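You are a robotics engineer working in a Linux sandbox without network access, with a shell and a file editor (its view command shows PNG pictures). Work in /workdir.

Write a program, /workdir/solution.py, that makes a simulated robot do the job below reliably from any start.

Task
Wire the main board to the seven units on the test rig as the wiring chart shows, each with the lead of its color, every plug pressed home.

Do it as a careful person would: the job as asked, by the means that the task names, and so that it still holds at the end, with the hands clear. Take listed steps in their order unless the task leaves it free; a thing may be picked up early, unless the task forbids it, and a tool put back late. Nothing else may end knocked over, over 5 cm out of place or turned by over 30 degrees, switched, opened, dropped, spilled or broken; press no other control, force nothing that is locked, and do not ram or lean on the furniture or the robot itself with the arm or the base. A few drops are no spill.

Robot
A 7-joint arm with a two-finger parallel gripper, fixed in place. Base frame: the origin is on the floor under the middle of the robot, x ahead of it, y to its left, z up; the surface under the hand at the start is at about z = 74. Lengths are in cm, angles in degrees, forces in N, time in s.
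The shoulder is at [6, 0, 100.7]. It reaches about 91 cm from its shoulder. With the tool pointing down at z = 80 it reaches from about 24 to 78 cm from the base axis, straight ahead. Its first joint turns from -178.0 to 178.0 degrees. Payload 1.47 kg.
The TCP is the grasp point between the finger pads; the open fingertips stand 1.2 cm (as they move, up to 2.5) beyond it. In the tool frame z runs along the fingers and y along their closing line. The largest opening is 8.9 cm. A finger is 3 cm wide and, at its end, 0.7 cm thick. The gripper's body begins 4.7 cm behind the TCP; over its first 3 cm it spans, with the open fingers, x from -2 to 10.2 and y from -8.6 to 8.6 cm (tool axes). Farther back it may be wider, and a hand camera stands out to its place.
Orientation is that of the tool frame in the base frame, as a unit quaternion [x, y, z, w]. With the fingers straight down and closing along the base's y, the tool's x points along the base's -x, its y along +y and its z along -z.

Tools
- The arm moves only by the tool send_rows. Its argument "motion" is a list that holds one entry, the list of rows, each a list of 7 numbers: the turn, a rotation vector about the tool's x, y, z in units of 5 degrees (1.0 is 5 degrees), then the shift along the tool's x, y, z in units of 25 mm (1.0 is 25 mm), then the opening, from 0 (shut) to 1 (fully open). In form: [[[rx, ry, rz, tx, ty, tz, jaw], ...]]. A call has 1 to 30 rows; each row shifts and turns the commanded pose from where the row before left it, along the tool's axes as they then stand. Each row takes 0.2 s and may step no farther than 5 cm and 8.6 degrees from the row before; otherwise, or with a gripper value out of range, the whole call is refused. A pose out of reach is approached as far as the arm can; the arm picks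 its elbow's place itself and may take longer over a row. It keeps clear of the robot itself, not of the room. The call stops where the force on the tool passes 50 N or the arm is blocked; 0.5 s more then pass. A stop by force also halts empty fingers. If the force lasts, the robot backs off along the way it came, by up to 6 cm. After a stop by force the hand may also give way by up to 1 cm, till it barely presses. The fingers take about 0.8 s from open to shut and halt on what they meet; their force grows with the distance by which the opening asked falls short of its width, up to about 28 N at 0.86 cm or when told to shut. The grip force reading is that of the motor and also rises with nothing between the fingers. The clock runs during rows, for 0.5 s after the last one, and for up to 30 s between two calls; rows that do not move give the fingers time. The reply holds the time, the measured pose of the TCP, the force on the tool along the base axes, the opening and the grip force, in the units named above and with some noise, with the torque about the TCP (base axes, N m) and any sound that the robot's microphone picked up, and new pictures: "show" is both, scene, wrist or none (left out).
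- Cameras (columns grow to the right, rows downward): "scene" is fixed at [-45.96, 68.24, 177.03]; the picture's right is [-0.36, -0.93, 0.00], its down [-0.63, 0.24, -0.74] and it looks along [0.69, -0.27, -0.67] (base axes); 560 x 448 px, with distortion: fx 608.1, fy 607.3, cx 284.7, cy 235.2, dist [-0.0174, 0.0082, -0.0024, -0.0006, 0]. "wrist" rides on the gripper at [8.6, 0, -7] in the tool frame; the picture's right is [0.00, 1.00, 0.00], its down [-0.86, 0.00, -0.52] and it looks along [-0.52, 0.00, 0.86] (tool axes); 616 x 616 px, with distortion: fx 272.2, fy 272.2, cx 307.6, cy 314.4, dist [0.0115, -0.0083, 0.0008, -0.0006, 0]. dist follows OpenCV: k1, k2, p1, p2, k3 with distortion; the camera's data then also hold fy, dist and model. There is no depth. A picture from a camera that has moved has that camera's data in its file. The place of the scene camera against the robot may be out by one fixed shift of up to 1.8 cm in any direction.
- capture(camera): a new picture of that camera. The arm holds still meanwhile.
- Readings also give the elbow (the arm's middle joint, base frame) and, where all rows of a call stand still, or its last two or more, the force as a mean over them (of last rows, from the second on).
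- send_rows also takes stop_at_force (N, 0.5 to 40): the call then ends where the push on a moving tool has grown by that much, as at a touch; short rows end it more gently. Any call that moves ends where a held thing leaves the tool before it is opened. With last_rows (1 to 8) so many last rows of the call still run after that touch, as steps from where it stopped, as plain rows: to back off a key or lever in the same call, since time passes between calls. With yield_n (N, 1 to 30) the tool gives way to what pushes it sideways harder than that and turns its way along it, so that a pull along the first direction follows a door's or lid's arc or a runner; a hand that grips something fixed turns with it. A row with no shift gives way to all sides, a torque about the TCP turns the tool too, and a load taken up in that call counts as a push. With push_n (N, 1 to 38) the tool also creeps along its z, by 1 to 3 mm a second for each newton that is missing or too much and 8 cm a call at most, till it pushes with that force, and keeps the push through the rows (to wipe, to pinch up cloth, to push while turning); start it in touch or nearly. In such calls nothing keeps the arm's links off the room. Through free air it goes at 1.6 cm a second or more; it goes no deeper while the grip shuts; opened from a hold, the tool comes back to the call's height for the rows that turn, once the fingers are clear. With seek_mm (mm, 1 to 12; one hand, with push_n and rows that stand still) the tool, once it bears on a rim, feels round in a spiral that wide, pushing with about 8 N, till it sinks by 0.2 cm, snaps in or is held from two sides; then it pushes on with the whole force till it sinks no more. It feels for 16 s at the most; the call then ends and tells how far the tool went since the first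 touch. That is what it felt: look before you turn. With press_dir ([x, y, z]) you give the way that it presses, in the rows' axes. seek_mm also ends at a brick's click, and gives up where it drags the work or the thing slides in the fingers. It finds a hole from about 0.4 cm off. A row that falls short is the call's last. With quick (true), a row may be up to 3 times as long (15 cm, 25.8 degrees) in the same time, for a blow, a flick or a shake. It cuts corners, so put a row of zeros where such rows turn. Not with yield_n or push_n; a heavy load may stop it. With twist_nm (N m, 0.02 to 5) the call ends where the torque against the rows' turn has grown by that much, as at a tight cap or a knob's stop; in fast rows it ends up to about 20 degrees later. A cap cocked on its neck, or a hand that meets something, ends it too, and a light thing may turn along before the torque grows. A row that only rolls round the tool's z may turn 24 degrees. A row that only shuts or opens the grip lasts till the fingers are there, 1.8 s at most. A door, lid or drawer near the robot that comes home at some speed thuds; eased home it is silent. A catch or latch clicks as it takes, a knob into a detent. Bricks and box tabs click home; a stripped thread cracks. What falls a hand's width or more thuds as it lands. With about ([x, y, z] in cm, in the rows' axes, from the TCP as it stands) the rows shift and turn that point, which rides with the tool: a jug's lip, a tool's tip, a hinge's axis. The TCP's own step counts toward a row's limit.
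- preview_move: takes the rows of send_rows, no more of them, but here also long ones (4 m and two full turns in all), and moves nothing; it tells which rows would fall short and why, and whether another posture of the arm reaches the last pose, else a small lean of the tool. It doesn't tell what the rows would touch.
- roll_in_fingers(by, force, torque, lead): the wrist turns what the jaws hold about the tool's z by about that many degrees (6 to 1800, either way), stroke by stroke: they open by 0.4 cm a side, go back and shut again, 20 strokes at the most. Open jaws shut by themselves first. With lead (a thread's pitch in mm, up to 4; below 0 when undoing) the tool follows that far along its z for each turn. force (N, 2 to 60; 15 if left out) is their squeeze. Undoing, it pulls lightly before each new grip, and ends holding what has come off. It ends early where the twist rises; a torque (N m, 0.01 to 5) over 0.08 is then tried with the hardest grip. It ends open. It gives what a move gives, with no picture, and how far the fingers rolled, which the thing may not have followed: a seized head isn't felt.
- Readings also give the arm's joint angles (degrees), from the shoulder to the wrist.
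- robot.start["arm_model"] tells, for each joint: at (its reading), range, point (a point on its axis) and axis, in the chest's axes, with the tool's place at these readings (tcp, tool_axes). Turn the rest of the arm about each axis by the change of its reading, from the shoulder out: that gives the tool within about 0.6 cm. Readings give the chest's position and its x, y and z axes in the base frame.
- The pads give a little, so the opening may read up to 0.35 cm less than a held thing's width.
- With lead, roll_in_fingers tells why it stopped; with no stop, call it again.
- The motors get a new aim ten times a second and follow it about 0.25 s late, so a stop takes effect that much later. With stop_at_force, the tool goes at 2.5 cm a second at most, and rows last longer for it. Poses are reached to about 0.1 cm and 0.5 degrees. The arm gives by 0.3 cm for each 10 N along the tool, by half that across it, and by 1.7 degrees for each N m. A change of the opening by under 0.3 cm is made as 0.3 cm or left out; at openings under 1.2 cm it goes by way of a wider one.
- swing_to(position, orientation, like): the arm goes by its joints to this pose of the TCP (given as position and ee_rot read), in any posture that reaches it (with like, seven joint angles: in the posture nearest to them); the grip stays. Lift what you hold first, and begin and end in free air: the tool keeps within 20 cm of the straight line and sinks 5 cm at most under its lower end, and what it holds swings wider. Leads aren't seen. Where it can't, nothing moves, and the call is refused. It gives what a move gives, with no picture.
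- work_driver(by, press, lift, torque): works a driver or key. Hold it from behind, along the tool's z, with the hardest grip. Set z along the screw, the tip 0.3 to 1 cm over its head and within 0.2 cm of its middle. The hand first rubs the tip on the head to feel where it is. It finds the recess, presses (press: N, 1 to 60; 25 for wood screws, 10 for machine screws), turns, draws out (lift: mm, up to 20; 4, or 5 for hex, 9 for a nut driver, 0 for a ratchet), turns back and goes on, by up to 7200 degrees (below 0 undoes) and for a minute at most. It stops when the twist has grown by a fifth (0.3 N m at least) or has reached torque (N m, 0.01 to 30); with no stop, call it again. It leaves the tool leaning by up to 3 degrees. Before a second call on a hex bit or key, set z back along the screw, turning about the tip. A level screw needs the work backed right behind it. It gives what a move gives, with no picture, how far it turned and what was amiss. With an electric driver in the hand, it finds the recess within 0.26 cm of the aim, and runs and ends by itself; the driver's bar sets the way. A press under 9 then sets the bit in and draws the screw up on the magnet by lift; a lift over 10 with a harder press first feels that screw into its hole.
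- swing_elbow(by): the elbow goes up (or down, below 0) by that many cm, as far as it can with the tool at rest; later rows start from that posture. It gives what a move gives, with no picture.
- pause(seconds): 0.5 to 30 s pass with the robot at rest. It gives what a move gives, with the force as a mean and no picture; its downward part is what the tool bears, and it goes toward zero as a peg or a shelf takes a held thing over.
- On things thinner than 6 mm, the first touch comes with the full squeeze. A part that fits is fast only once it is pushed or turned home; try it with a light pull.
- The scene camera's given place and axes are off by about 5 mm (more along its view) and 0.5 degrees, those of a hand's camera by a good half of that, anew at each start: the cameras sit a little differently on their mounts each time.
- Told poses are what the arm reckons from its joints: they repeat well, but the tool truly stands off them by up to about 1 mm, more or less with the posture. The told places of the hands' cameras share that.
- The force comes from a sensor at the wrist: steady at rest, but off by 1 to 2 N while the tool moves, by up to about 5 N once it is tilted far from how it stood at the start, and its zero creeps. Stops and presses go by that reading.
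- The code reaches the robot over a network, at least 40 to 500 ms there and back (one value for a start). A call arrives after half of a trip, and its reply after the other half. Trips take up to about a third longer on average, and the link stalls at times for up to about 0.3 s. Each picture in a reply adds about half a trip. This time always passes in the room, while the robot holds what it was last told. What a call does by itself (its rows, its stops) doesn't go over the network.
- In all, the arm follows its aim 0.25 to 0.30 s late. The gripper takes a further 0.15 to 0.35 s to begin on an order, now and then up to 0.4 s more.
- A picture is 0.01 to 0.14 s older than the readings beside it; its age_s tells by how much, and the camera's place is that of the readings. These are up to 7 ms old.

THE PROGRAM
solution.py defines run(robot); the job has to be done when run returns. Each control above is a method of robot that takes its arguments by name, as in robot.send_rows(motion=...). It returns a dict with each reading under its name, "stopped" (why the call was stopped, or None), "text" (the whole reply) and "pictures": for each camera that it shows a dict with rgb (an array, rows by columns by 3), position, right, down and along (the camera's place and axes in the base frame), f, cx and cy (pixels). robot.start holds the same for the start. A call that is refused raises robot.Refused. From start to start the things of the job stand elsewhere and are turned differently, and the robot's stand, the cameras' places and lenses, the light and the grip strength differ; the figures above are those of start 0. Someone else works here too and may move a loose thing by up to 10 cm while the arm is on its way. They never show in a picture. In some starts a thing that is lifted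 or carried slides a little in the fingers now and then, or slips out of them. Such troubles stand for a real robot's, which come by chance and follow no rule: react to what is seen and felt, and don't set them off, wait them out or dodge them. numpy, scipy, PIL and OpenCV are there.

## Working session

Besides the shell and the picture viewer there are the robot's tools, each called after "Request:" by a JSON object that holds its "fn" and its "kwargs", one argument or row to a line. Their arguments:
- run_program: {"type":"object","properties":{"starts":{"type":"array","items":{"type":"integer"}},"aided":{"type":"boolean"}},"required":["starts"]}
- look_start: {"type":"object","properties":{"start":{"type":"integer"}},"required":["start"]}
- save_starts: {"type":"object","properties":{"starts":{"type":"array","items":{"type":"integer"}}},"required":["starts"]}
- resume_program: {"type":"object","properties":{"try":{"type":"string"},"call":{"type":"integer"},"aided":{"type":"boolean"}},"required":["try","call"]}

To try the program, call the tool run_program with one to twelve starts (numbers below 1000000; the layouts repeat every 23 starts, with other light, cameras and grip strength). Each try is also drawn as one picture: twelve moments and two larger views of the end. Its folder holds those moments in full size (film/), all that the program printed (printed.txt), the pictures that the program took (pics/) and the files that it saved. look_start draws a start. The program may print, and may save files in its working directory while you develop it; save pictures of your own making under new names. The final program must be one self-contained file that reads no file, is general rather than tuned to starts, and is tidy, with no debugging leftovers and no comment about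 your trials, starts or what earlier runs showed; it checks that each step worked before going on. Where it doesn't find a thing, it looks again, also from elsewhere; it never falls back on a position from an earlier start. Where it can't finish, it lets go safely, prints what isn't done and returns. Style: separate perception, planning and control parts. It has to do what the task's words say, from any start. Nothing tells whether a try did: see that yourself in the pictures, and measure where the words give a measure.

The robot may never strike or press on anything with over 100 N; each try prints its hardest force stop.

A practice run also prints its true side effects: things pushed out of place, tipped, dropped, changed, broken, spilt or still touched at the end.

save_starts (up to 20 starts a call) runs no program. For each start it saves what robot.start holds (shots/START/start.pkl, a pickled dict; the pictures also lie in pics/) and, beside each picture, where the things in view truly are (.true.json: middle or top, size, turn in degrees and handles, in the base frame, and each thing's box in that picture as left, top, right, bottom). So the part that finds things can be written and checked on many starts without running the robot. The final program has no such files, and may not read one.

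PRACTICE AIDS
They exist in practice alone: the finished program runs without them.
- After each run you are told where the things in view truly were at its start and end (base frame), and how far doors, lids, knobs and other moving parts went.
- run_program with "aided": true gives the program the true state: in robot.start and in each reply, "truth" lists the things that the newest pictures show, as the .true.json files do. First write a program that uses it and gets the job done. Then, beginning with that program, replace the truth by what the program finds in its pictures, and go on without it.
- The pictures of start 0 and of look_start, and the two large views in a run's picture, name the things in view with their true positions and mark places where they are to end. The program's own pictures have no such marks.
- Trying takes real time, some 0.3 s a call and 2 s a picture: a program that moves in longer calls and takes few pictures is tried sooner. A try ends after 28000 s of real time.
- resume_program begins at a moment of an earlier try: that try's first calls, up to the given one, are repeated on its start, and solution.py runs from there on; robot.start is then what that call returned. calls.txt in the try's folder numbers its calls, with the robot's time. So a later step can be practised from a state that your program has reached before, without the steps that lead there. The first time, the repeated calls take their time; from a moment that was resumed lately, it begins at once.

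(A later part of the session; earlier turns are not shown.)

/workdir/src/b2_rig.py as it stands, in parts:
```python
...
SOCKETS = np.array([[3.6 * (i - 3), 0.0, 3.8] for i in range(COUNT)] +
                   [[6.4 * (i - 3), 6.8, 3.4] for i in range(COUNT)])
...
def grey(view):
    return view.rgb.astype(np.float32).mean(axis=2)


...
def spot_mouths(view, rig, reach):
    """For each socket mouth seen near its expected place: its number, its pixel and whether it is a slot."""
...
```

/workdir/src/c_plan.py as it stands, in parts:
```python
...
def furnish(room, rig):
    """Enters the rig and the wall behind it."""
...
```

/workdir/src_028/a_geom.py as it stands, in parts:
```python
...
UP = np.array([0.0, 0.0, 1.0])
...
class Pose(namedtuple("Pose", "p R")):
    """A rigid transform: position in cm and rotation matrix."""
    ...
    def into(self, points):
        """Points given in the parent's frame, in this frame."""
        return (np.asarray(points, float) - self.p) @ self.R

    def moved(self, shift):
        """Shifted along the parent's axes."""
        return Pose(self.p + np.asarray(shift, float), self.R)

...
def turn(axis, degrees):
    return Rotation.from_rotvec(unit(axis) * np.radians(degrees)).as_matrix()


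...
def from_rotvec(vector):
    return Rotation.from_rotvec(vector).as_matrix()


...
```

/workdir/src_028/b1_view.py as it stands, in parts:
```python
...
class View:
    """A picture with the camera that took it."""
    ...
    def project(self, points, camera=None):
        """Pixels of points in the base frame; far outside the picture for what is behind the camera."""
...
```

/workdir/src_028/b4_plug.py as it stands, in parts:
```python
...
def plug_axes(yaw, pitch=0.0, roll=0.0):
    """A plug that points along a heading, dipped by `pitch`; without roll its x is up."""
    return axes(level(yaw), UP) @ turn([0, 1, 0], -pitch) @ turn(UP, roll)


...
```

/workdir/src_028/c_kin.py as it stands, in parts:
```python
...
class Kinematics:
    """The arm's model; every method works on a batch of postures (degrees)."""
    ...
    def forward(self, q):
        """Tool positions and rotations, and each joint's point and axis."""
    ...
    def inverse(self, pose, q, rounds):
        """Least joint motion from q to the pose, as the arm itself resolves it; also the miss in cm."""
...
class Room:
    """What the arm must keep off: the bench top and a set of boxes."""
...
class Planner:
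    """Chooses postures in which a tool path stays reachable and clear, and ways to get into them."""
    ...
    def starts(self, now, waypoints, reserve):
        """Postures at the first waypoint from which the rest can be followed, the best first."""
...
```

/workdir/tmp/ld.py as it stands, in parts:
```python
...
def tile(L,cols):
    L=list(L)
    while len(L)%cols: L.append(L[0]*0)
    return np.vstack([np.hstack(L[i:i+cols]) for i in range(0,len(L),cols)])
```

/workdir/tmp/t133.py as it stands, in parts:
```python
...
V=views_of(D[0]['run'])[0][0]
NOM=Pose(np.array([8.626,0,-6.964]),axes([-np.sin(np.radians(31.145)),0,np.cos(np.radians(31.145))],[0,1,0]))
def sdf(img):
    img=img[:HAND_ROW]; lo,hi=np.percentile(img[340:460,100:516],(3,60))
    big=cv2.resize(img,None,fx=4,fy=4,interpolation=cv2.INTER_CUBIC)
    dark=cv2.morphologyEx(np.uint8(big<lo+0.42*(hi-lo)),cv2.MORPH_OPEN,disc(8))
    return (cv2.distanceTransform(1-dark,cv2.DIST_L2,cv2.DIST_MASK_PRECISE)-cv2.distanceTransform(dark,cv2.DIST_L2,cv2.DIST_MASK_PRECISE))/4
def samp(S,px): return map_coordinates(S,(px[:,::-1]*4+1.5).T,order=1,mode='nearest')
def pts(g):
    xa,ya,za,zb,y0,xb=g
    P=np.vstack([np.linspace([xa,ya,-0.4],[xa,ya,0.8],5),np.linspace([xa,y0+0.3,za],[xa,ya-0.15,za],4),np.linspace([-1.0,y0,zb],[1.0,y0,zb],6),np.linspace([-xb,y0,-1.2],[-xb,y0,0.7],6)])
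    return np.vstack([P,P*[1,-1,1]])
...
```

```bash
cd /workdir; sed -n 15,75p src/c_kin.py; cat > tmp/t134.py <<'E'
exec(open('/workdir/tmp/t133.py').read().split("for d in D: d['S']")[0])
def pose6(x): return Pose(x[:3],from_rotvec(np.radians(x[3:6])))
G=np.array([1.528, 5.173, 1.063, 1.054, 4.422, 1.372]); P=pts(G)
for run in sys.argv[1:]:
    out,rig,mount,start=pickle.load(open(f'/workdir/runs/{run}/sets.pkl','rb')); rig=Pose(*rig); mount=Pose(*mount); kin=Kinematics(start)
    views=[View(o['pic'],mount) for o in out]; S=sdf(np.max([grey(v) for v in views[:4]],axis=0))
    keep=[]
    for v,o in zip(views,out):
        v.sp=spot_mouths(v,rig,0.7); v.q=o['q']; v.tool=Pose(*o['tool'])
        if len(v.sp)>=6: keep.append(v); v.I=[s[0] for s in v.sp]; v.PX=np.array([s[1] for s in v.sp])
    def fk(q): p,R=kin.forward(q[None])[:2]; return Pose(p[0],R[0])
    def solve(cam,n,prior,name):
        def res(x):
            f=rig@Pose(x[:3],turn(UP,x[3])); m=pose6(x[4:10])
            a=np.concatenate([(v.project(f.out(SOCKETS[v.I]),cam(k,v,x[11:])@m)-v.PX).ravel() for k,v in enumerate(keep)])
            return np.r_[a,(samp(S,V.project(P,NOM@m))-x[10])*2,x[11:]/prior]
        x=np.zeros(11+n); x[4:7]=mount.p; r=least_squares(res,x,loss='soft_l1',f_scale=1,x_scale=0.1); x=r.x; N=sum(2*len(v.I) for v in keep)
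        print(name,'rms %.3f'%np.sqrt(np.mean(r.fun[:N]**2)),'rig',rig.out(x[:3]),'mount',x[4:10],x[11:] if n<30 else ''); return x
    print(run,len(keep))
    solve(lambda k,v,x:v.told,0,1,'told')
    solve(lambda k,v,x:v.tool@NOM,0,1,'tcp')
    solve(lambda k,v,x:fk(v.q+x)@fk(v.q).inverse()@v.told,7,1.0,'joints')
    solve(lambda k,v,x:fk(v.q+x)@fk(v.q).inverse()@v.tool@NOM,7,1.0,'joints tcp')
    solve(lambda k,v,x:fk(v.q+x)@NOM,7,1.0,'joints fk')
    x=solve(lambda k,v,x:v.told.moved(x[3*k:3*k+3]),3*len(keep),0.5,'each pos')
    for k,v in enumerate(keep): print('  ',v.q.round(),v.rig or rig.into(v.tool.p).round(),'err',x[11+3*k:14+3*k],'told-tcp',v.told.p-(v.tool@NOM).p,'fk-tcp',fk(v.q).p-v.tool.p)
E
python tmp/t134.py 032_start71 032_start76
```

```text
class Kinematics:
    """The arm's model; every method works on a batch of postures (degrees)."""

    def __init__(self, start):
        model = start["arm_model"]
        chest = Pose(np.array(start["chest position"], float), np.array(start["chest axes"], float).T)
        self.zero = np.array(model["at"], float)
        self.low, self.high = np.array(model["range"], float).T
        self.points = chest.out(model["point"])
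        self.axes = unit(np.array(model["axis"], float) @ chest.R.T)
        self.cross = np.array([np.cross(np.eye(3), axis) for axis in self.axes])
        self.tool = Pose(chest.out(model["tcp"]),
                         from_rotvec(rotvec(chest.R @ np.array(model["tool_axes"], float).T)))

    def forward(self, q):
        """Tool positions and rotations, and each joint's point and axis."""
        count = len(q)
        angles = np.radians(q - self.zero)[:, :, None, None]
        joints = np.eye(3) + np.sin(angles) * self.cross + (1 - np.cos(angles)) * (self.cross @ self.cross)
        R, shift = np.tile(np.eye(3), (count, 1, 1)), np.zeros((count, 3))
        points, directions = np.empty((count, 7, 3)), np.empty((count, 7, 3))
        for i in range(7):
            points[:, i], directions[:, i] = R @ self.points[i] + shift, R @ self.axes[i]
            R = R @ joints[:, i]
            shift = points[:, i] - R @ self.points[i]
        return R @ self.tool.p + shift, R @ self.tool.R, points, directions

    def inverse(self, pose, q, rounds):
        """Least joint motion from q to the pose, as the arm itself resolves it; also the miss in cm."""
        for remaining in range(rounds, -1, -1):
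            p, R, points, directions = self.forward(q)
            error = np.hstack([(pose.p - p) / 30, rotvec(pose.R @ R.transpose(0, 2, 1))])
            if not remaining:
                return q, 30 * np.linalg.norm(error, axis=1)
            Jt = np.concatenate([np.cross(directions, p[:, None] - points) / 30, directions], axis=2)
            step = (Jt @ np.linalg.solve(Jt.transpose(0, 2, 1) @ Jt + 1e-3 * np.eye(6), error[..., None]))[..., 0]
            step *= np.minimum(1, 0.4 / (np.abs(step).max(axis=1, keepdims=True) + 1e-9))
            q = np.clip(q + np.degrees(step), self.low, self.high)

    def postures(self, pose, near):
        """A spread of distinct postures that reach the pose."""
        bearing = heading(pose.p - self.points[0])
        seeds = [near] + [[wrap(bearing - swivel * side), side * (20 + 0.5 * abs(swivel)), swivel * side, 100,
                           roll, pitch, spin]
                          for swivel in (-60, -30, 0, 30, 60) for side in (1, -1)
                          for roll, pitch in ((0, 70), (80, 70), (-80, 70), (150, 30), (-150, 30))
                          for spin in (-110, 0, 110)]
        q, miss = self.inverse(pose, np.array(seeds, float), 22)
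        kept = []
        for posture in q[miss < 0.05]:
            if all(np.abs(posture - other).max() > 12 for other in kept):
                kept.append(posture)
        return np.array(kept).reshape(-1, 7)

    def spheres(self, q):
        """Centres and radii of spheres that cover elbow, forearm, wrist and hand."""
        p, R, points, a = self.forward(q)
        elbow, wrist = points[:, 3], points[:, 5]
        links = [(elbow, 5.5), (elbow - 6 * a[:, 3], 5.5), (wrist - 25 * a[:, 4], 5.0),
                 (wrist - 25 * a[:, 4] - 6 * a[:, 3], 5.0), (wrist - 17 * a[:, 4], 4.8),
                 (wrist - 9 * a[:, 4] - 3 * a[:, 5], 4.5), (wrist + a[:, 5], 4.0), (wrist - 4.5 * a[:, 5], 4.2)]
032_start71 27
told rms 2.112 rig [44.54 -8.96 73.77] mount [-0.11  0.29  0.56 -0.12  0.26  0.01] []
tcp rms 2.147 rig [44.64 -8.97 73.78] mount [-0.11  0.3   0.55 -0.12  0.27  0.01] []
joints rms 0.232 rig [44.63 -8.88 74.  ] mount [-0.07  0.32  0.54 -0.05  0.1   0.03] [-0.   -0.42  0.14 -0.04 -0.04  0.13 -0.2 ]
joints tcp rms 0.283 rig [44.74 -8.89 74.01] mount [-0.07  0.32  0.53 -0.04  0.1   0.03] [-0.   -0.41  0.16 -0.06 -0.06  0.13 -0.19]
joints fk rms 0.448 rig [44.73 -8.93 73.99] mount [-0.08  0.32  0.54 -0.06  0.15  0.03] [-0.   -0.39  0.17 -0.05 -0.06  0.11 -0.2 ]
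each pos rms 0.341 rig [44.54 -8.96 73.82] mount [-0.14  0.29  0.55 -0.19  0.37 -0.03] 
   [ -72.  -23.   30.  150. -129.  -39.  101.] [-0. -7. 17.] err [ 0.01 -0.27 -0.  ] told-tcp [-0.09  0.04  0.03] fk-tcp [-0.01 -0.03  0.01]
   [ 27.  -4. -41. 128.   7.  57.  72.] [-1.  3. 18.] err [0.08 0.03 0.11] told-tcp [-0.09  0.02  0.02] fk-tcp [-0.05 -0.01 -0.03]
   [-55. -13.  42. 138.  15.  44. 156.] [-0.  4. 18.] err [-0.07 -0.19  0.02] told-tcp [-0.06  0.01  0.03] fk-tcp [ 0.03 -0.    0.01]
   [ -73.  -16.   34.  151. -124.  -31.   94.] [ 0. -6. 14.] err [ 0.02 -0.26 -0.01] told-tcp [-0.1   0.03  0.  ] fk-tcp [ 0.   -0.07  0.02]
   [ -74.  -14.   36.  149. -124.  -30.   96.] [-0. -5. 14.] err [ 0.02 -0.28 -0.02] told-tcp [-0.09  0.02  0.02] fk-tcp [ 0.   -0.06  0.01]
   [ 18. -39. -50. 169. -50.  20.  14.] [ 0. -5. 14.] err [0.09 0.   0.15] told-tcp [-0.12  0.01 -0.  ] fk-tcp [-0.02 -0.04 -0.05]
   [ 27. -16. -41. 141. -18.  47.  44.] [ 2.  0. 16.] err [0.1  0.05 0.09] told-tcp [-0.08  0.04  0.04] fk-tcp [-0.   -0.04  0.04]
   [ 27.  -4. -41. 130.   7.  55.  72.] [-1.  3. 17.] err [0.1  0.03 0.11] told-tcp [-0.07  0.03  0.03] fk-tcp [ 0.02 -0.03  0.02]
   [ 27.  -3. -41. 129.   8.  56.  71.] [-1.  4. 17.] err [0.06 0.05 0.11] told-tcp [-0.07  0.    0.05] fk-tcp [-0.04 -0.03 -0.01]
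   [ 78.  21. -98. 127.  33.  63.  52.] [-1.  4. 17.] err [-0.06  0.15 -0.09] told-tcp [-0.02  0.02  0.01] fk-tcp [ 0.05 -0.01  0.01]
   [ 75.  12. -94. 128.  38.  68.  50.] [-5.  3. 17.] err [-0.03  0.13 -0.09] told-tcp [-0.08  0.02  0.03] fk-tcp [ 0.   -0.09  0.01]
   [ 68.  37. -93. 123.  40.  66.  90.] [ 3.  5. 17.] err [-0.09  0.17 -0.16] told-tcp [-0.09  0.08  0.01] fk-tcp [ 0.05 -0.    0.04]
   [  82.   48. -105.  134.   57.   65.  126.] [-0.  4. 17.] err [-0.17  0.18 -0.26] told-tcp [-0.06  0.04  0.  ] fk-tcp [-0.01 -0.03 -0.04]
   [  80.   47. -104.  133.   57.   65.  127.] [-0.  4. 17.] err [-0.16  0.21 -0.25] told-tcp [-0.09  0.03  0.04] fk-tcp [-0.06 -0.03 -0.01]
   [-38.  -8.  26. 137.   8.  42. 161.] [ 0.  4. 17.] err [-0.03 -0.15  0.12] told-tcp [-0.07  0.03  0.01] fk-tcp [-0.02 -0.04 -0.01]
   [-37. -14.   9. 149.  30.  26. 128.] [10.  0. 17.] err [ 0.03 -0.09  0.03] told-tcp [-0.08  0.02  0.03] fk-tcp [ 0.02 -0.   -0.  ]
   [-120.  -49.  100.  100.   42.   89.  150.] [-10.   9.  16.] err [-0.26 -0.16 -0.27] told-tcp [-0.07  0.03  0.02] fk-tcp [-0.01 -0.04  0.01]
   [-52.  42.  61.  90. 143. -72.  60.] [ 2.  5. 17.] err [ 0.14 -0.17  0.07] told-tcp [-0.08  0.03  0.02] fk-tcp [ 0.02 -0.06  0.02]
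   [-50.  43.  60.  88. 143. -73.  60.] [ 2.  6. 17.] err [ 0.14 -0.16  0.06] told-tcp [-0.08  0.    0.05] fk-tcp [-0.02 -0.09 -0.02]
   [  85.  -35.  -89.  122.  -38.   66. -121.] [ 2.  6. 17.] err [-0.12  0.12 -0.12] told-tcp [-0.06 -0.    0.04] fk-tcp [-0.03 -0.04 -0.01]
   [ 69. -20. -74. 131. -33.  58. -76.] [ 1.  3. 17.] err [-0.1   0.12 -0.13] told-tcp [-0.05  0.04  0.01] fk-tcp [-0.04  0.03 -0.04]
   [ 71. -18. -77. 130. -31.  58. -77.] [ 1.  4. 17.] err [-0.09  0.14 -0.13] told-tcp [-0.08  0.05  0.01] fk-tcp [-0.02 -0.05  0.  ]
   [ -3.  -4.  -6. 132. -12.  52. -92.] [ 1.  4. 17.] err [0.01 0.   0.13] told-tcp [-0.07  0.04  0.02] fk-tcp [-0.02 -0.04  0.03]
   [ -4.  -4.  -5. 134. -32.  50. -79.] [ 5.  3. 17.] err [ 0.02 -0.01  0.13] told-tcp [-0.07  0.06  0.02] fk-tcp [-0.02 -0.03  0.01]
   [ -4. -13.  -8. 142.   4.  47. -60.] [-2.  0. 17.] err [0.07 0.04 0.09] told-tcp [-0.07  0.04  0.03] fk-tcp [ 0.   -0.06 -0.01]
   [-16.  -7. -14. 137.   2.  45. -32.] [12. -1. 17.] err [0.06 0.02 0.18] told-tcp [-0.07  0.03  0.03] fk-tcp [-0.01 -0.05  0.02]
   [ 34. -23.  -3. 165. 114. -19. -90.] [-12.  -7.  13.] err [0.2  0.24 0.06] told-tcp [-0.07  0.04  0.01] fk-tcp [ 0.02 -0.03 -0.02]
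032_start76 26
told rms 0.986 rig [54.66 -9.06 73.99] mount [ 0.    0.11  0.53  0.16 -0.06  0.36] []
tcp rms 0.961 rig [54.68 -8.98 73.98] mount [ 0.01  0.11  0.52  0.15 -0.09  0.37] []
joints rms 0.280 rig [54.68 -9.18 74.03] mount [-0.02  0.13  0.52  0.26  0.01  0.32] [ 0.    0.17 -0.07 -0.06 -0.08  0.01  0.02]
joints tcp rms 0.345 rig [54.72 -9.09 74.03] mount [-0.    0.13  0.51  0.24 -0.05  0.37] [-0.    0.17 -0.06 -0.07 -0.06  0.   -0.05]
joints fk rms 0.581 rig [54.67 -9.15 74.01] mount [ 0.    0.13  0.51  0.23 -0.05  0.38] [-0.    0.16 -0.1  -0.06 -0.17  0.01 -0.07]
each pos rms 0.184 rig [54.67 -9.07 73.99] mount [ 0.    0.09  0.53  0.05 -0.07  0.34] 
   [-26. -19.  16. 156.  34.  17. -41.] [-0. -8. 17.] err [ 0.    0.05 -0.1 ] told-tcp [-0.01 -0.11  0.02] fk-tcp [-0.01 -0.01 -0.01]
   [-53.  19.  44. 107.  -5.  61.  83.] [-0.  3. 18.] err [-0.04 -0.   -0.12] told-tcp [-0.01 -0.1   0.02] fk-tcp [-0.01  0.05 -0.01]
   [-118.  -43.   93.  114.   53.   64.  134.] [ 0.  3. 18.] err [-0.    0.11  0.09] told-tcp [-0.03 -0.08  0.01] fk-tcp [0.02 0.06 0.01]
   [-120.   39.  100.  149.  -72.   27.   36.] [-0. -6. 14.] err [0.07 0.06 0.06] told-tcp [-0.02 -0.11  0.01] fk-tcp [-0.02 -0.   -0.01]
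   [-118.   38.   98.  147.  -71.   27.   36.] [-0. -5. 14.] err [0.07 0.06 0.07] told-tcp [-0.   -0.13 -0.01] fk-tcp [ 0.02 -0.04 -0.01]
   [-135.  -18.  103.  130. -119.  -34.  104.] [ 0. -5. 14.] err [0.1  0.06 0.13] told-tcp [-0.02 -0.08  0.  ] fk-tcp [-0.    0.01 -0.01]
   [-84.  26.  79. 120. -36.  56.  58.] [ 2.  0. 16.] err [ 0.02  0.   -0.07] told-tcp [-0.05 -0.08  0.04] fk-tcp [-0.02 -0.    0.  ]
   [-69.  30.  66. 107. -21.  62.  94.] [-1.  3. 17.] err [-0.03 -0.06  0.  ] told-tcp [-0.02 -0.11  0.02] fk-tcp [-0.01 -0.03 -0.02]
   [-67.  31.  65. 106. -21.  63.  95.] [-1.  4. 17.] err [-0.04 -0.05 -0.04] told-tcp [-0.02 -0.13  0.05] fk-tcp [-0.    0.02  0.04]
   [  5.  16. -19. 106.  16.  61.  69.] [-1.  4. 17.] err [-0.07 -0.07 -0.14] told-tcp [ 0.   -0.09  0.03] fk-tcp [ 0.01  0.04 -0.03]
   [ 11.  21. -27. 102.   9.  60. 116.] [ 3.  5. 17.] err [-0.12 -0.06 -0.1 ] told-tcp [-0.01 -0.06  0.01] fk-tcp [ 0.04 -0.01  0.06]
   [ 20.  11. -32. 118.  11.  45. 162.] [-0.  4. 17.] err [-0.1  -0.02 -0.13] told-tcp [ 0.   -0.08  0.05] fk-tcp [-0.04  0.05 -0.03]
   [ 20.  12. -32. 116.  11.  45. 162.] [-0.  4. 17.] err [-0.09 -0.01 -0.12] told-tcp [-0.01 -0.1   0.04] fk-tcp [-0.02 -0.07 -0.05]
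   [-123.  -35.  102.  113.   45.   57.  140.] [-0.  4. 17.] err [-0.01  0.09  0.1 ] told-tcp [-0.02 -0.07  0.01] fk-tcp [-0.02 -0.04  0.01]
   [-124.  -21.   98.  128.   54.   37.  117.] [10.  0. 17.] err [-0.02  0.1   0.04] told-tcp [-0.03 -0.09  0.01] fk-tcp [-0.   -0.03  0.04]
   [-145.  -56.  117.   68.   42.   97.  159.] [-10.   9.  16.] err [0.01 0.08 0.16] told-tcp [ 0.03 -0.12  0.04] fk-tcp [-0.02  0.06 -0.04]
   [ 110.  -46. -104.   99.  -46.   74. -118.] [ 2.  5. 17.] err [ 0.01 -0.05  0.01] told-tcp [-0.02 -0.12  0.02] fk-tcp [-0.01  0.05 -0.02]
   [ 112.  -47. -105.   98.  -46.   75. -118.] [ 2.  6. 17.] err [ 0.01 -0.06  0.01] told-tcp [-0.   -0.09  0.04] fk-tcp [-0.02  0.06  0.01]
   [  26.   26.  -44.  100.   21.   64. -161.] [ 2.  6. 17.] err [-0.06  0.   -0.12] told-tcp [-0.01 -0.12  0.04] fk-tcp [-0.01  0.01 -0.02]
   [  48.   24.  -62.  111.   16.   56. -110.] [ 1.  3. 17.] err [-0.01  0.02 -0.01] told-tcp [-0.   -0.11  0.02] fk-tcp [0.   0.03 0.02]
   [  46.   26.  -61.  109.   16.   57. -110.] [ 1.  4. 17.] err [ 0.01  0.04 -0.04] told-tcp [-0.03 -0.11  0.04] fk-tcp [-0.06 -0.03 -0.02]
   [ 116.  -29. -114.  107.  -39.   66.  -72.] [ 1.  4. 17.] err [ 0.07 -0.02  0.11] told-tcp [-0.   -0.09  0.  ] fk-tcp [-0.01 -0.   -0.04]
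   [ 121.  -25. -121.  110.  -51.   67.  -67.] [ 5.  3. 17.] err [ 0.04 -0.03  0.09] told-tcp [ 0.01 -0.06  0.02] fk-tcp [-0.02  0.02 -0.04]
   [ 102.  -18. -108.  121.  -16.   51.  -43.] [-2.  0. 16.] err [ 0.09 -0.07  0.08] told-tcp [-0.04 -0.09  0.02] fk-tcp [-0.04 -0.01 -0.02]
   [ 102.  -16. -124.  117.  -15.   49.  -14.] [12. -1. 16.] err [ 0.04 -0.1   0.04] told-tcp [-0.02 -0.12  0.01] fk-tcp [0.02 0.   0.03]
   [  70.  -34.  -78.  159. -135.   27.  110.] [-12.  -9.  11.] err [ 0.03 -0.06 -0.  ] told-tcp [-0.02 -0.1  -0.  ] fk-tcp [ 0.01 -0.05 -0.02]
```

```bash
cd /workdir; sed -n '/^class Planner/,$p' src/c_kin.py; grep -n "\.told\|mount\|View(" src/*.py; cat > tmp/t135.py <<'E'
exec(open('/workdir/tmp/t133.py').read().split("for d in D: d['S']")[0])
def pose6(x): return Pose(x[:3],from_rotvec(np.radians(x[3:6])))
G=np.array([1.528, 5.173, 1.063, 1.054, 4.422, 1.372]); P=pts(G)
for run in sys.argv[1:]:
    out,rig,mount,start=pickle.load(open(f'/workdir/runs/{run}/sets.pkl','rb')); rig=Pose(*rig); mount=Pose(*mount); kin=Kinematics(start)
    views=[View(o['pic'],mount) for o in out]; S=sdf(np.max([grey(v) for v in views[:4]],axis=0))
    for v,o in zip(views,out):
        v.sp=spot_mouths(v,rig,0.7); v.q=o['q']; v.tool=Pose(*o['tool']); v.I=[s[0] for s in v.sp]; v.PX=np.array([s[1] for s in v.sp])
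    def err(q,x): p,R=kin.forward(np.array([q,q+x]))[:2]; return Pose(p[1],R[1])@Pose(p[0],R[0]).inverse()
    def solve(idx,sq=0.15,e=(0.025,0.04)):
        keep=[views[i] for i in idx if len(views[i].I)>=5]; n=len(keep)
        spreads=np.r_[.25,.25,.5,.25,.25,.25,0.3,[sq]*7,np.tile([e[0]]*3+[e[1]]*3,n)]
        def res(x):
            f=rig@Pose(x[:3],turn(UP,x[3])); m=NOM@pose6(x[4:10])
            a=np.concatenate([(v.project(f.out(SOCKETS[v.I]),err(v.q,x[11:18])@v.tool@pose6(x[18+6*k:])@m)-v.PX).ravel() for k,v in enumerate(keep)])
            return np.r_[a/0.2,(samp(S,V.project(P,m))-x[10])/0.3,x[4:]/spreads,(f.p[2]-74)/0.05]
        x=np.zeros(18+6*n); x[4:7]=mount.p; x=least_squares(res,x,loss='soft_l1',f_scale=2.5,x_scale=0.1).x
        return rig@Pose(x[:3],turn(UP,x[3])),x
    room=Room(); furnish(room,rig); pl=Planner(kin,room); rng=np.random.default_rng(0); Q1=[];Q2=[]
    for Q,gen in ((Q1,lambda:Pose(rig.out([rng.uniform(-15,15),rng.uniform(0,7),7]),plug_axes(rng.uniform(0,360),68))),(Q2,lambda:Pose(rig.out([rng.choice([-1,1])*rng.uniform(25,48),rng.uniform(-12,22),3]),plug_axes(rng.uniform(-90,90),28)))):
        while len(Q)<40:
            T=gen(); Q+=list(pl.starts(views[0].q,[T],1.0)[:4])
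    f0,x0=solve(range(len(views))); print(run,'all',x0[11:18],x0[4:10],f0.p)
    def tips(f,x,Q): return np.array([f.into(err(q,x[11:18]).out(kin.forward(q[None])[0][0])) for q in Q])
    print([(i,len(v.I),v.q[:3].round().tolist()) for i,v in enumerate(views)])
    for name,idx in (('std',[0,2,3]),('+2',[0,2,3,6,10]),('six',[4,6,8,10,13,15]),('eight',[4,6,8,10,13,15,21,23]),('std+4',[0,2,3,6,10,15,23])):
        f,x=solve(idx); a=tips(f,x,Q1)-tips(f0,x0,Q1); b=tips(f,x,Q2)[:,2]-tips(f0,x0,Q2)[:,2]
        print(name,x[11:18],'rig err rms',np.sqrt((a**2).mean(0)),'max',abs(a).max(0),'bench z rms %.2f max %.2f'%(np.sqrt((b**2).mean()),abs(b).max()))
    a=tips(f0,x0*0,Q1)-tips(f0,x0,Q1); b=tips(f0,x0*0,Q2)[:,2]-tips(f0,x0,Q2)[:,2]; print('none',np.sqrt((a**2).mean(0)),abs(a).max(0),np.sqrt((b**2).mean()),abs(b).max())
E
time python tmp/t135.py 032_start71 032_start76
```

```text
class Planner:
    """Chooses postures in which a tool path stays reachable and clear, and ways to get into them."""

    def __init__(self, kinematics, room):
        self.kinematics, self.room = kinematics, room
        self.arches = Room()    # where connected cords stand; only a hand that plugs in may go there
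        self.random = np.random.default_rng(0)

    def margin(self, q):
        """The smallest reserve of each posture, in cm or what counts as much; below 0 is unsafe."""
        model = self.kinematics
        centres, radii = model.spheres(q)
        gaps = self.room.gap(centres) - radii
        hand = gaps[:, -len(HAND):].min(axis=1)
        limits = np.minimum(q - model.low, model.high - q).min(axis=1)
        return np.minimum.reduce([gaps[:, :-len(HAND)].min(axis=1) - 2.0, np.where(hand < 0, hand - 2, np.inf),
                                  model.self_clearance(centres, radii) - 2.0, (limits - 2) / 3, (q[:, 3] - 25) / 4])

    def follow(self, q, start, waypoints):
        """The margins when the tool goes along the waypoints from each of the postures q."""
        worst, q = np.full(len(q), np.inf), q.copy()
        for pose in subdivide(start, waypoints, 4.0, 10.0):
            live = worst >= -2
            if not live.any():
                break
            before = q[live]
            q[live], miss = self.kinematics.inverse(pose, before, 3)
            jump = np.abs(q[live] - before).max(axis=1)
            worst[live] = np.minimum.reduce([worst[live], self.margin(q[live]), np.where(miss > 0.3, -9, np.inf),
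                                             (50 - jump) / 5])
        return worst

    def spares_cords(self, start, waypoints):
        """Whether the hand keeps off the cords' arches on its way, as far as the way's ends allow."""
        gaps = [self.arches.hand_gap(pose, 3.0) for pose in [start] + subdivide(start, waypoints, 4.0, 15.0)]
        return min(gaps) > min(1.0, gaps[0], gaps[-1]) - 0.5

    def starts(self, now, waypoints, reserve):
        """Postures at the first waypoint from which the rest can be followed, the best first."""
        q = self.kinematics.postures(waypoints[0], now)
        if not len(q):
            return q
        margins = np.minimum(self.margin(q), self.follow(q, waypoints[0], waypoints[1:]))
        elbow = self.kinematics.forward(q)[2][:, 3, 2] - self.kinematics.points[0, 2]
        worth = np.minimum(margins, 3.0) + np.minimum(elbow, 20) / 12 - np.abs(q - now).max(axis=1) / 100
        return q[[index for index in np.argsort(-worth) if margins[index] >= reserve]]

    def swing_margin(self, starts, goals):
        """The margins of straight joint moves, which must stay high and near the straight line."""
        shares = np.linspace(0, 1, 15)[:, None, None]
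        q = (starts + shares * (goals - starts)).reshape(-1, 7)
        tips = self.kinematics.forward(q)[0].reshape(len(shares), -1, 3)
        astray = np.linalg.norm(tips - tips[0] - shares * (tips[-1] - tips[0]), axis=2)
        sunk = np.minimum(tips[0, :, 2], tips[-1, :, 2]) - tips[..., 2]
        centres, radii = self.kinematics.spheres(q)
        low = (np.minimum(self.room.gap(centres) - 4, self.arches.gap(centres) - 1) - radii).min(axis=1)
        margins = np.array([np.minimum(self.margin(q), low).reshape(len(shares), -1),
                            self.room.gap(tips) - 8, self.arches.gap(tips) - 4, 16 - astray, 3.5 - sunk])
        return (margins[:, 1:] - np.minimum(margins[:, :1], 0) * (1.5 - 1.5 * shares[1:, 0])).min(axis=(0, 1))

    def swings(self, now, goal):
        """Postures to swing through in order to reach the goal; empty if no safe way is found."""
        if self.swing_margin(now[None], goal[None])[0] >= 0:
            return [goal]
        for stops, spread in ((1, 15), (1, 35), (2, 20), (2, 40)):
            shares = np.linspace(0, 1, stops + 2)[:, None, None]
            chains = now + shares * (goal - now) + np.zeros((1, 300, 7))
            chains[1:-1] += self.random.normal(0, spread, (1, 300, 7)) + self.random.normal(0, 8, (stops, 300, 7))
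            safe = np.minimum.reduce([self.swing_margin(a, b) for a, b in zip(chains, chains[1:])]) >= 0
            safe &= (chains[1:-1, :, 3] < 145).all(axis=0)
            if safe.any():
                lengths = np.abs(np.diff(chains, axis=0)).max(axis=2).sum(axis=0)
                return list(chains[1:, np.argmin(np.where(safe, lengths, np.inf))])
        return []
src/b1_view.py:21:    def __init__(self, picture, mount=None, rig=None, gains=1.0):
src/b1_view.py:27:        self.told = Pose(np.array(picture["position"], float), from_rotvec(rotvec(told)))
src/b1_view.py:28:        self.camera = self.told if mount is None else self.told @ mount
src/b2_rig.py:82:    """The rig's frame and the hand camera's mounting error from views in different wrist poses.
src/b2_rig.py:89:        mount, *errors = (Pose(part[:3], from_rotvec(np.radians(part[3:]))) for part in x[4:].reshape(-1, 6))
src/b2_rig.py:91:            view.camera = view.told @ mount @ error
src/b2_rig.py:92:        return rig @ Pose(x[:3], turn(UP, x[3])), mount
src/b2_rig.py:100:    frame, mount = apply(x)
src/b2_rig.py:104:        frame, mount = apply(x)
src/b2_rig.py:106:            if np.linalg.norm(view.project(frame.out(SOCKETS[index]), view.told @ mount) - pixel) < 5]
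src/b2_rig.py:108:    return frame, mount, slots, sum(sum(spot[0] is view for spot in good) >= 5 for view in views)
src/e_job.py:38:        self.rig, self.mount, self.gains, self.leads = None, None, 1.0, []
src/e_job.py:45:        return View(self.arm.picture(), self.mount, self.rig, self.gains)
src/e_job.py:63:            views = [View(self.arm.picture(camera)) for camera in ("wrist", "scene")]
src/e_job.py:72:        """Measures the rig and the camera's mount, and reads the chart; `aside` shifts the viewpoints."""
src/e_job.py:80:        self.rig, self.mount, slots, agreeing = calibrate([top] + sides, self.rig)
src/e_job.py:84:        front.camera, self.gains = front.told @ self.mount, colour_gains([top] + sides, self.rig)
src/e_job.py:446:        self.start_views = [View(picture) for picture in robot.start["pictures"].values()]
032_start71 all [ 0.   -0.41  0.16 -0.04 -0.05  0.13 -0.13] [-0.08  0.32  0.54 -0.06  0.11  0.02] [44.72 -8.88 73.98]
[(0, 12, [-72.0, -23.0, 30.0]), (1, 0, [-64.0, -27.0, 22.0]), (2, 8, [27.0, -4.0, -41.0]), (3, 11, [-55.0, -13.0, 42.0]), (4, 12, [-73.0, -16.0, 34.0]), (5, 12, [-74.0, -14.0, 36.0]), (6, 12, [18.0, -39.0, -50.0]), (7, 10, [27.0, -16.0, -41.0]), (8, 9, [27.0, -4.0, -41.0]), (9, 9, [27.0, -3.0, -41.0]), (10, 9, [78.0, 21.0, -98.0]), (11, 7, [75.0, 12.0, -94.0]), (12, 11, [68.0, 37.0, -93.0]), (13, 13, [82.0, 48.0, -105.0]), (14, 13, [80.0, 47.0, -104.0]), (15, 13, [-38.0, -8.0, 26.0]), (16, 11, [-37.0, -14.0, 9.0]), (17, 11, [-120.0, -49.0, 100.0]), (18, 10, [-52.0, 42.0, 61.0]), (19, 10, [-50.0, 43.0, 60.0]), (20, 11, [85.0, -35.0, -89.0]), (21, 9, [69.0, -20.0, -74.0]), (22, 9, [71.0, -18.0, -77.0]), (23, 8, [-3.0, -4.0, -6.0]), (24, 7, [-4.0, -4.0, -5.0]), (25, 11, [-4.0, -13.0, -8.0]), (26, 9, [-16.0, -7.0, -14.0]), (27, 10,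 [34.0, -23.0, -3.0])]
std [ 0.   -0.4   0.11 -0.07 -0.06  0.13 -0.09] rig err rms [0.02 0.02 0.01] max [0.02 0.03 0.03] bench z rms 0.03 max 0.07
+2 [ 0.   -0.41  0.07 -0.08 -0.01  0.1  -0.1 ] rig err rms [0.02 0.03 0.02] max [0.04 0.05 0.05] bench z rms 0.05 max 0.12
six [ 0.   -0.42  0.16 -0.04 -0.02  0.11 -0.12] rig err rms [0.   0.01 0.  ] max [0.01 0.01 0.01] bench z rms 0.01 max 0.02
eight [-0.   -0.42  0.17 -0.04 -0.03  0.11 -0.14] rig err rms [0.01 0.01 0.01] max [0.01 0.01 0.02] bench z rms 0.01 max 0.02
std+4 [ 0.   -0.41  0.08 -0.1  -0.06  0.13 -0.13] rig err rms [0.02 0.01 0.02] max [0.03 0.03 0.04] bench z rms 0.04 max 0.12
none [0.09 0.15 0.29] [0.24 0.22 0.38] 0.39312949000513747 0.5445824025179036
032_start76 all [ 0.    0.15 -0.06 -0.04 -0.06  0.02  0.07] [-0.    0.12  0.52  0.24 -0.05  0.33] [54.69 -9.07 73.99]
[(0, 11, [-26.0, -19.0, 16.0]), (1, 0, [-13.0, -19.0, 6.0]), (2, 8, [-53.0, 19.0, 44.0]), (3, 9, [-118.0, -43.0, 93.0]), (4, 11, [-120.0, 39.0, 100.0]), (5, 11, [-118.0, 38.0, 98.0]), (6, 11, [-135.0, -18.0, 103.0]), (7, 8, [-84.0, 26.0, 79.0]), (8, 8, [-69.0, 30.0, 66.0]), (9, 8, [-67.0, 31.0, 65.0]), (10, 8, [5.0, 16.0, -19.0]), (11, 5, [0.0, 17.0, -16.0]), (12, 9, [11.0, 21.0, -27.0]), (13, 10, [20.0, 11.0, -32.0]), (14, 9, [20.0, 12.0, -32.0]), (15, 10, [-123.0, -35.0, 102.0]), (16, 7, [-124.0, -21.0, 98.0]), (17, 11, [-145.0, -56.0, 117.0]), (18, 10, [110.0, -46.0, -104.0]), (19, 10, [112.0, -47.0, -105.0]), (20, 10, [26.0, 26.0, -44.0]), (21, 7, [48.0, 24.0, -62.0]), (22, 7, [46.0, 26.0, -61.0]), (23, 7, [116.0, -29.0, -114.0]), (24, 6, [121.0, -25.0, -121.0]), (25, 10, [102.0, -18.0, -108.0]), (26, 8, [102.0, -16.0, -124.0]), (27, 9, [70.0, -34.0, -78.0])]
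std [-0.    0.08 -0.13 -0.03 -0.08  0.07  0.13] rig err rms [0.02 0.02 0.04] max [0.04 0.04 0.07] bench z rms 0.06 max 0.11
+2 [ 0.    0.16 -0.06 -0.04 -0.07 -0.01  0.2 ] rig err rms [0.01 0.01 0.01] max [0.01 0.01 0.01] bench z rms 0.02 max 0.02
six [-0.    0.14 -0.05 -0.06 -0.08  0.03  0.1 ] rig err rms [0.02 0.01 0.02] max [0.03 0.03 0.02] bench z rms 0.02 max 0.03
eight [ 0.    0.14 -0.05 -0.05 -0.09  0.02  0.13] rig err rms [0.01 0.01 0.02] max [0.03 0.03 0.02] bench z rms 0.02 max 0.03
std+4 [-0.    0.15 -0.05 -0.03 -0.05  0.01  0.05] rig err rms [0.   0.01 0.01] max [0.01 0.02 0.01] bench z rms 0.01 max 0.01
none [0.07 0.04 0.1 ] [0.09 0.06 0.17] 0.14183020445273664 0.19262170206206974
real	0m36.832s
user	0m49.733s
sys	0m0.428s
```

```bash
cd /workdir; ls; wc -l src/*.py; cat mk.sh; cat tmp/dev.py
```

```text
__pycache__
mk.sh
pics
runs
shots
solution.py
src
src_013
src_015
src_018
src_021
src_022
src_024
src_025
src_026
src_028
start0
tmp
   115 src/a_geom.py
   108 src/b1_view.py
   108 src/b2_rig.py
    83 src/b3_chart.py
   293 src/b4_plug.py
   199 src/c_kin.py
   327 src/c_plan.py
   159 src/d_arm.py
   608 src/e_job.py
  2000 total
#!/bin/bash
# usage: mk.sh [dev]
cd /workdir; cat src/[a-e]*.py > solution.py; [ -n "$1" ] && cat tmp/$1.py >> solution.py; python -m py_compile solution.py && wc -l solution.py


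# ---- practice instrumentation (never part of the final file)
import pickle as _pk, time as _time
np.set_printoptions(precision=2,suppress=True,linewidth=220)
_S=dict(t=0,truth=[],job=None,n=0,call=0,press=None)
def _ypr(R):
    z=R[:,2]; y=heading(z); p=-np.degrees(np.arcsin(z[2])); r=heading((plug_axes(y,p).T@R)[:,0]); return np.array([y,p,r]).round(0)
def _pl(P):
    r=_S['job'].bench.rig; P=r.inverse()@P; return f'{P.p.round(1)} {_ypr(P.R)}'
def _log(*a):
    s=f"[{_S['call']} {_S['t']:.0f}s] "+' '.join(str(x) for x in a)
    open('log.txt','a').write(s+'\n')
def _truth(colour,P):
    c=[t for t in _S['truth'] if t['name']==colour+' plug']
    if not c: return ''
    t=min(c,key=lambda t:np.linalg.norm(t['centre']-P.p)); y=_ypr(P.R)
    return f"| err {P.into(t['centre'])} dpitch {90-t['tilt']-y[1]:.0f}"
_CAP=2400; _EXTRA=False
class _Over(BaseException): pass
class _Rob:
    def __init__(s,r): s.r=r; s.start=r.start; s.Refused=r.Refused
    def __getattr__(s,n):
        def f(**k):
            if n=='preview_move':
                rep=s.r.preview_move(**k)
                if 'short' in rep['text']: _log('  preview',rep['text'][:150])
                return rep
            _S['call']+=1
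            if _S['t']>_CAP: raise _Over()
            try: rep=getattr(s.r,n)(**k)
            except s.r.Refused as e:
                _log('REFUSED',n,str(e)[:150],np.round(k.get('like',[]))); _S['call']-=1; raise
            _S['t']=rep.get('time',_S['t']); _S['last']=rep
            if rep.get('truth') is not None and rep.get('pictures'): _S['truth']=rep['truth']
            if n=='capture':
                _S['n']+=1; p=dict(rep['pictures'][k['camera']]); p['rgb']=cv2.imencode('.png',p['rgb'])[1]
                j=_S['job']; b=j.bench; _pk.dump(dict(pic=p,truth=rep.get('truth'),mount=b.mount and tuple(b.mount),rig=b.rig and tuple(b.rig),tool=tuple(j.arm.pose),
                    seated={k:tuple(v) for k,v in b.seated.items()},grip=j.hand.grip and (tuple(j.hand.grip.hold),j.hand.grip.width)),open(f"v{_S['call']:03d}.pkl",'wb'))
            elif n=='swing_to':
                off=np.abs(np.array(rep['joint angles'])-k['like']).max().round()
                if off>12 or rep.get('stopped'): _log('  swing',np.round(k['like']),'off',off,rep.get('stopped'))
            if _S['press'] is not None and 'mean force' in rep: _S['press'].append((rep['position'][2],rep['mean force'][2],(rep.get('heard') or '')+('r%+.0f'%(5*k['motion'][0][0][1]) if abs(k['motion'][0][0][1])>.01 else '')))
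            elif 'out of reach' in rep['text']: _log('  SHORT',rep['text'].split('out of reach')[1][30:170])
            elif (rep.get('stopped') and 'stop_at_force' not in k) or rep.get('heard'):
                _log('  >',(rep.get('stopped') or '')[:110],'heard',rep.get('heard'),'F',rep.get('ft_force'),'w',rep.get('width'))
            return rep
        return f
def _wrap(cls,name,pre=None,post=None):
    g=getattr(cls,name)
    def f(self,*a,**k):
        if pre: pre(self,*a,**k)
        try: r=g(self,*a,**k)
        except Setback as e:
            if _S['press']: _log('   press',' '.join(f'{z-_S["press"][0][0]:.2f}/{f-_S["press"][0][1]:.0f}{h}' for z,f,h in _S['press'][1:-1])); _S['press']=None; _S['job'].bench.look()
            _S['press']=None
            if not getattr(e,'_l',0): e._l=1; _log('SETBACK',name,str(e)[:200],'w',_S['job'].arm.width,'q',_S['job'].arm.q.round())
            raise
        if post: post(self,r,*a,**k)
        return r
    setattr(cls,name,f)
def _gr(g): return f'lean {np.degrees(np.arctan2(g.hold.R[2,2],-g.hold.R[0,2])):.0f} w {g.width:.1f} open {g.opening:.1f} tipx {g.hold.out([-1.5,0,FINGER_REACH])[0]:.2f}'
def _inhand(self):
    if 'truth' in _S['last'] or _LOOK: self.bench.look(); return _truth(_S['lead'].colour,self.arm.pose@self.grip.hold.inverse())
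    return ''
_LOOK=True
def _pressed(s,r,tip,aim,*a,**k):
    P=_S['press']; _S['press']=None; z0=aim[2]-(s.pose.R@tip)[2]; _log('   press',' '.join(f'{z-z0:.2f}/{f-P[0][1]:.0f}{h}' for z,f,h in P[1:-1]))
    if not any('snap' in h for _,_,h in P) and (r>0.3 or _S.get('miss',0)<_S['call']-60): _S['miss']=_S['call']; _S['job'].bench.look()
_wrap(Bench,'survey',post=lambda s,r,*a:_log('rig',s.rig.p,round(heading(s.rig.R[:,0]),1),'mount',s.mount.p,np.degrees(rotvec(s.mount.R)),'grip',_S['last'].get('gripper_force'),''.join(f'{l.colour[0]}{l.unit-7}{"f" if l.body is FLAT_BODY else ""} ' for l in s.leads)))
_wrap(Bench,'scan',post=lambda s,r,spot:_log('scan',spot,' '.join(l.colour+':'+''.join('(%.0f,%.0f%s)'%(*s.rig.into(p.pose.p)[:2],'c'*int(p.crowded)) for p in s.records[l.colour].plugs)+(f'b{s.records[l.colour].buried:.1f}' if s.records[l.colour].buried>.05 else '') for l in s.loose() if any(np.linalg.norm(s.rig.into(p.pose.p)[:2]-spot)<30 for p in s.records[l.colour].plugs))))
_wrap(Bench,'inspect',post=lambda s,r,lead,*a:_log('  inspect',lead.colour,*((_pl(r),f'h {hover(lead,r):.1f}',_truth(lead.colour,r)) if r else ('NONE',s.rig.into(a[0]).round()))))
_wrap(Bench,'search'); _wrap(Bench,'check',pre=lambda s:_S.update(fits=[]),post=lambda s,r:_log('check',' '.join(_S['fits']),'| out',[k for k in range(14) if k not in s.seated]))
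_fs=presence
def presence(views,lead,k,seat,mouths):
    q=_fs(views,lead,k,seat,mouths)
    t=[t for t in _S['truth'] if t['name']==lead.colour+' plug' and np.linalg.norm(t['centre']-seat.p)<1.5]
    _S['fits'].append(f"{lead.colour[:2]}{'JU'[k//7]} {q:.1f}"+(f"({t[0]['centre'][2]-74-SOCKETS[k,2]-1.2+1e-6:.1f})" if t else '')); return q
_wrap(Hand,'take',post=lambda s,r,*a:r or _log('  no grip'))
_wrap(Hand,'take_seated',post=lambda s,r,lead,k,w:_log('  took seated',lead.colour,k,_gr(s.grip),'side',round(attitude(s.bench.rig.inverse()@s.grip.plug)[0]),'width',s.arm.width))
_wrap(Arm,'feel',post=lambda s,r,g,st,f:r and (f>5 or f==3.5) and (_log('  FELT' if f>5 else '  HOOK',_S['job'].bench.rig.into(s.pose.p).round(1),(s.pose.p-g.p),_S['job'].bench.rig.R.T@_S['last']['ft_force']),_S['job'].bench.look()))
_wrap(Arm,'clasp',pre=lambda s,w:_S.update(p0=s.pose),post=lambda s,r,w:_log('  clasp moved',_S['p0'].into(s.pose.p),np.degrees(rotvec(_S['p0'].R.T@s.pose.R)).round(1),_S['last']['ft_force']))
_wrap(Hand,'grasp',post=lambda s,r,lead,g:_log('  grasped',_gr(s.grip),'width',s.arm.width,'N',_S['last'].get('gripper_force'),_truth(lead.colour,s.grip.plug)))
_wrap(Hand,'carry',post=lambda s,r,w:_log('  carried side',round(attitude(s.bench.rig.inverse()@r)[0]),'w',s.arm.width,_inhand(s)))
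_wrap(Arm,'press',pre=lambda *a,**k:_S.update(press=[]),post=_pressed)
_wrap(Hand,'peck',pre=lambda s,*a:s.bench.look(),post=lambda s,r,seat,t:_log('  HOME' if r else '  IN','off',seat.into((s.arm.pose@s.grip.hold.inverse()).out([0,0,2.1]))-[0,0,2.1]))
for _n in ('connect_board','connect_other_end','start_over','lay_down'): _wrap(Job,_n,pre=lambda s,lead,*a,_n=_n:(_S.update(lead=lead),_log('==',_n,lead.colour)))
_wrap(Hand,'press_again',pre=lambda s,lead,k:(_S.update(lead=lead),_log('== press_again',lead.colour)))
def run(robot):
    job=Job(_Rob(robot)); _S['job']=job; t=_time.process_time()
    try:
        job.work()
        if _EXTRA: job.bench.doubts={4,int(_S['t'])%7}; job.secure(False); job.secure(True)
    except _Over: print('time cap')
    finally:
        _log('end',sorted(job.bench.seated),'sounds',job.arm.sounds,'cpu',round(_time.process_time()-t)); print('seated',len(job.bench.seated),'time',_S['t'])
```

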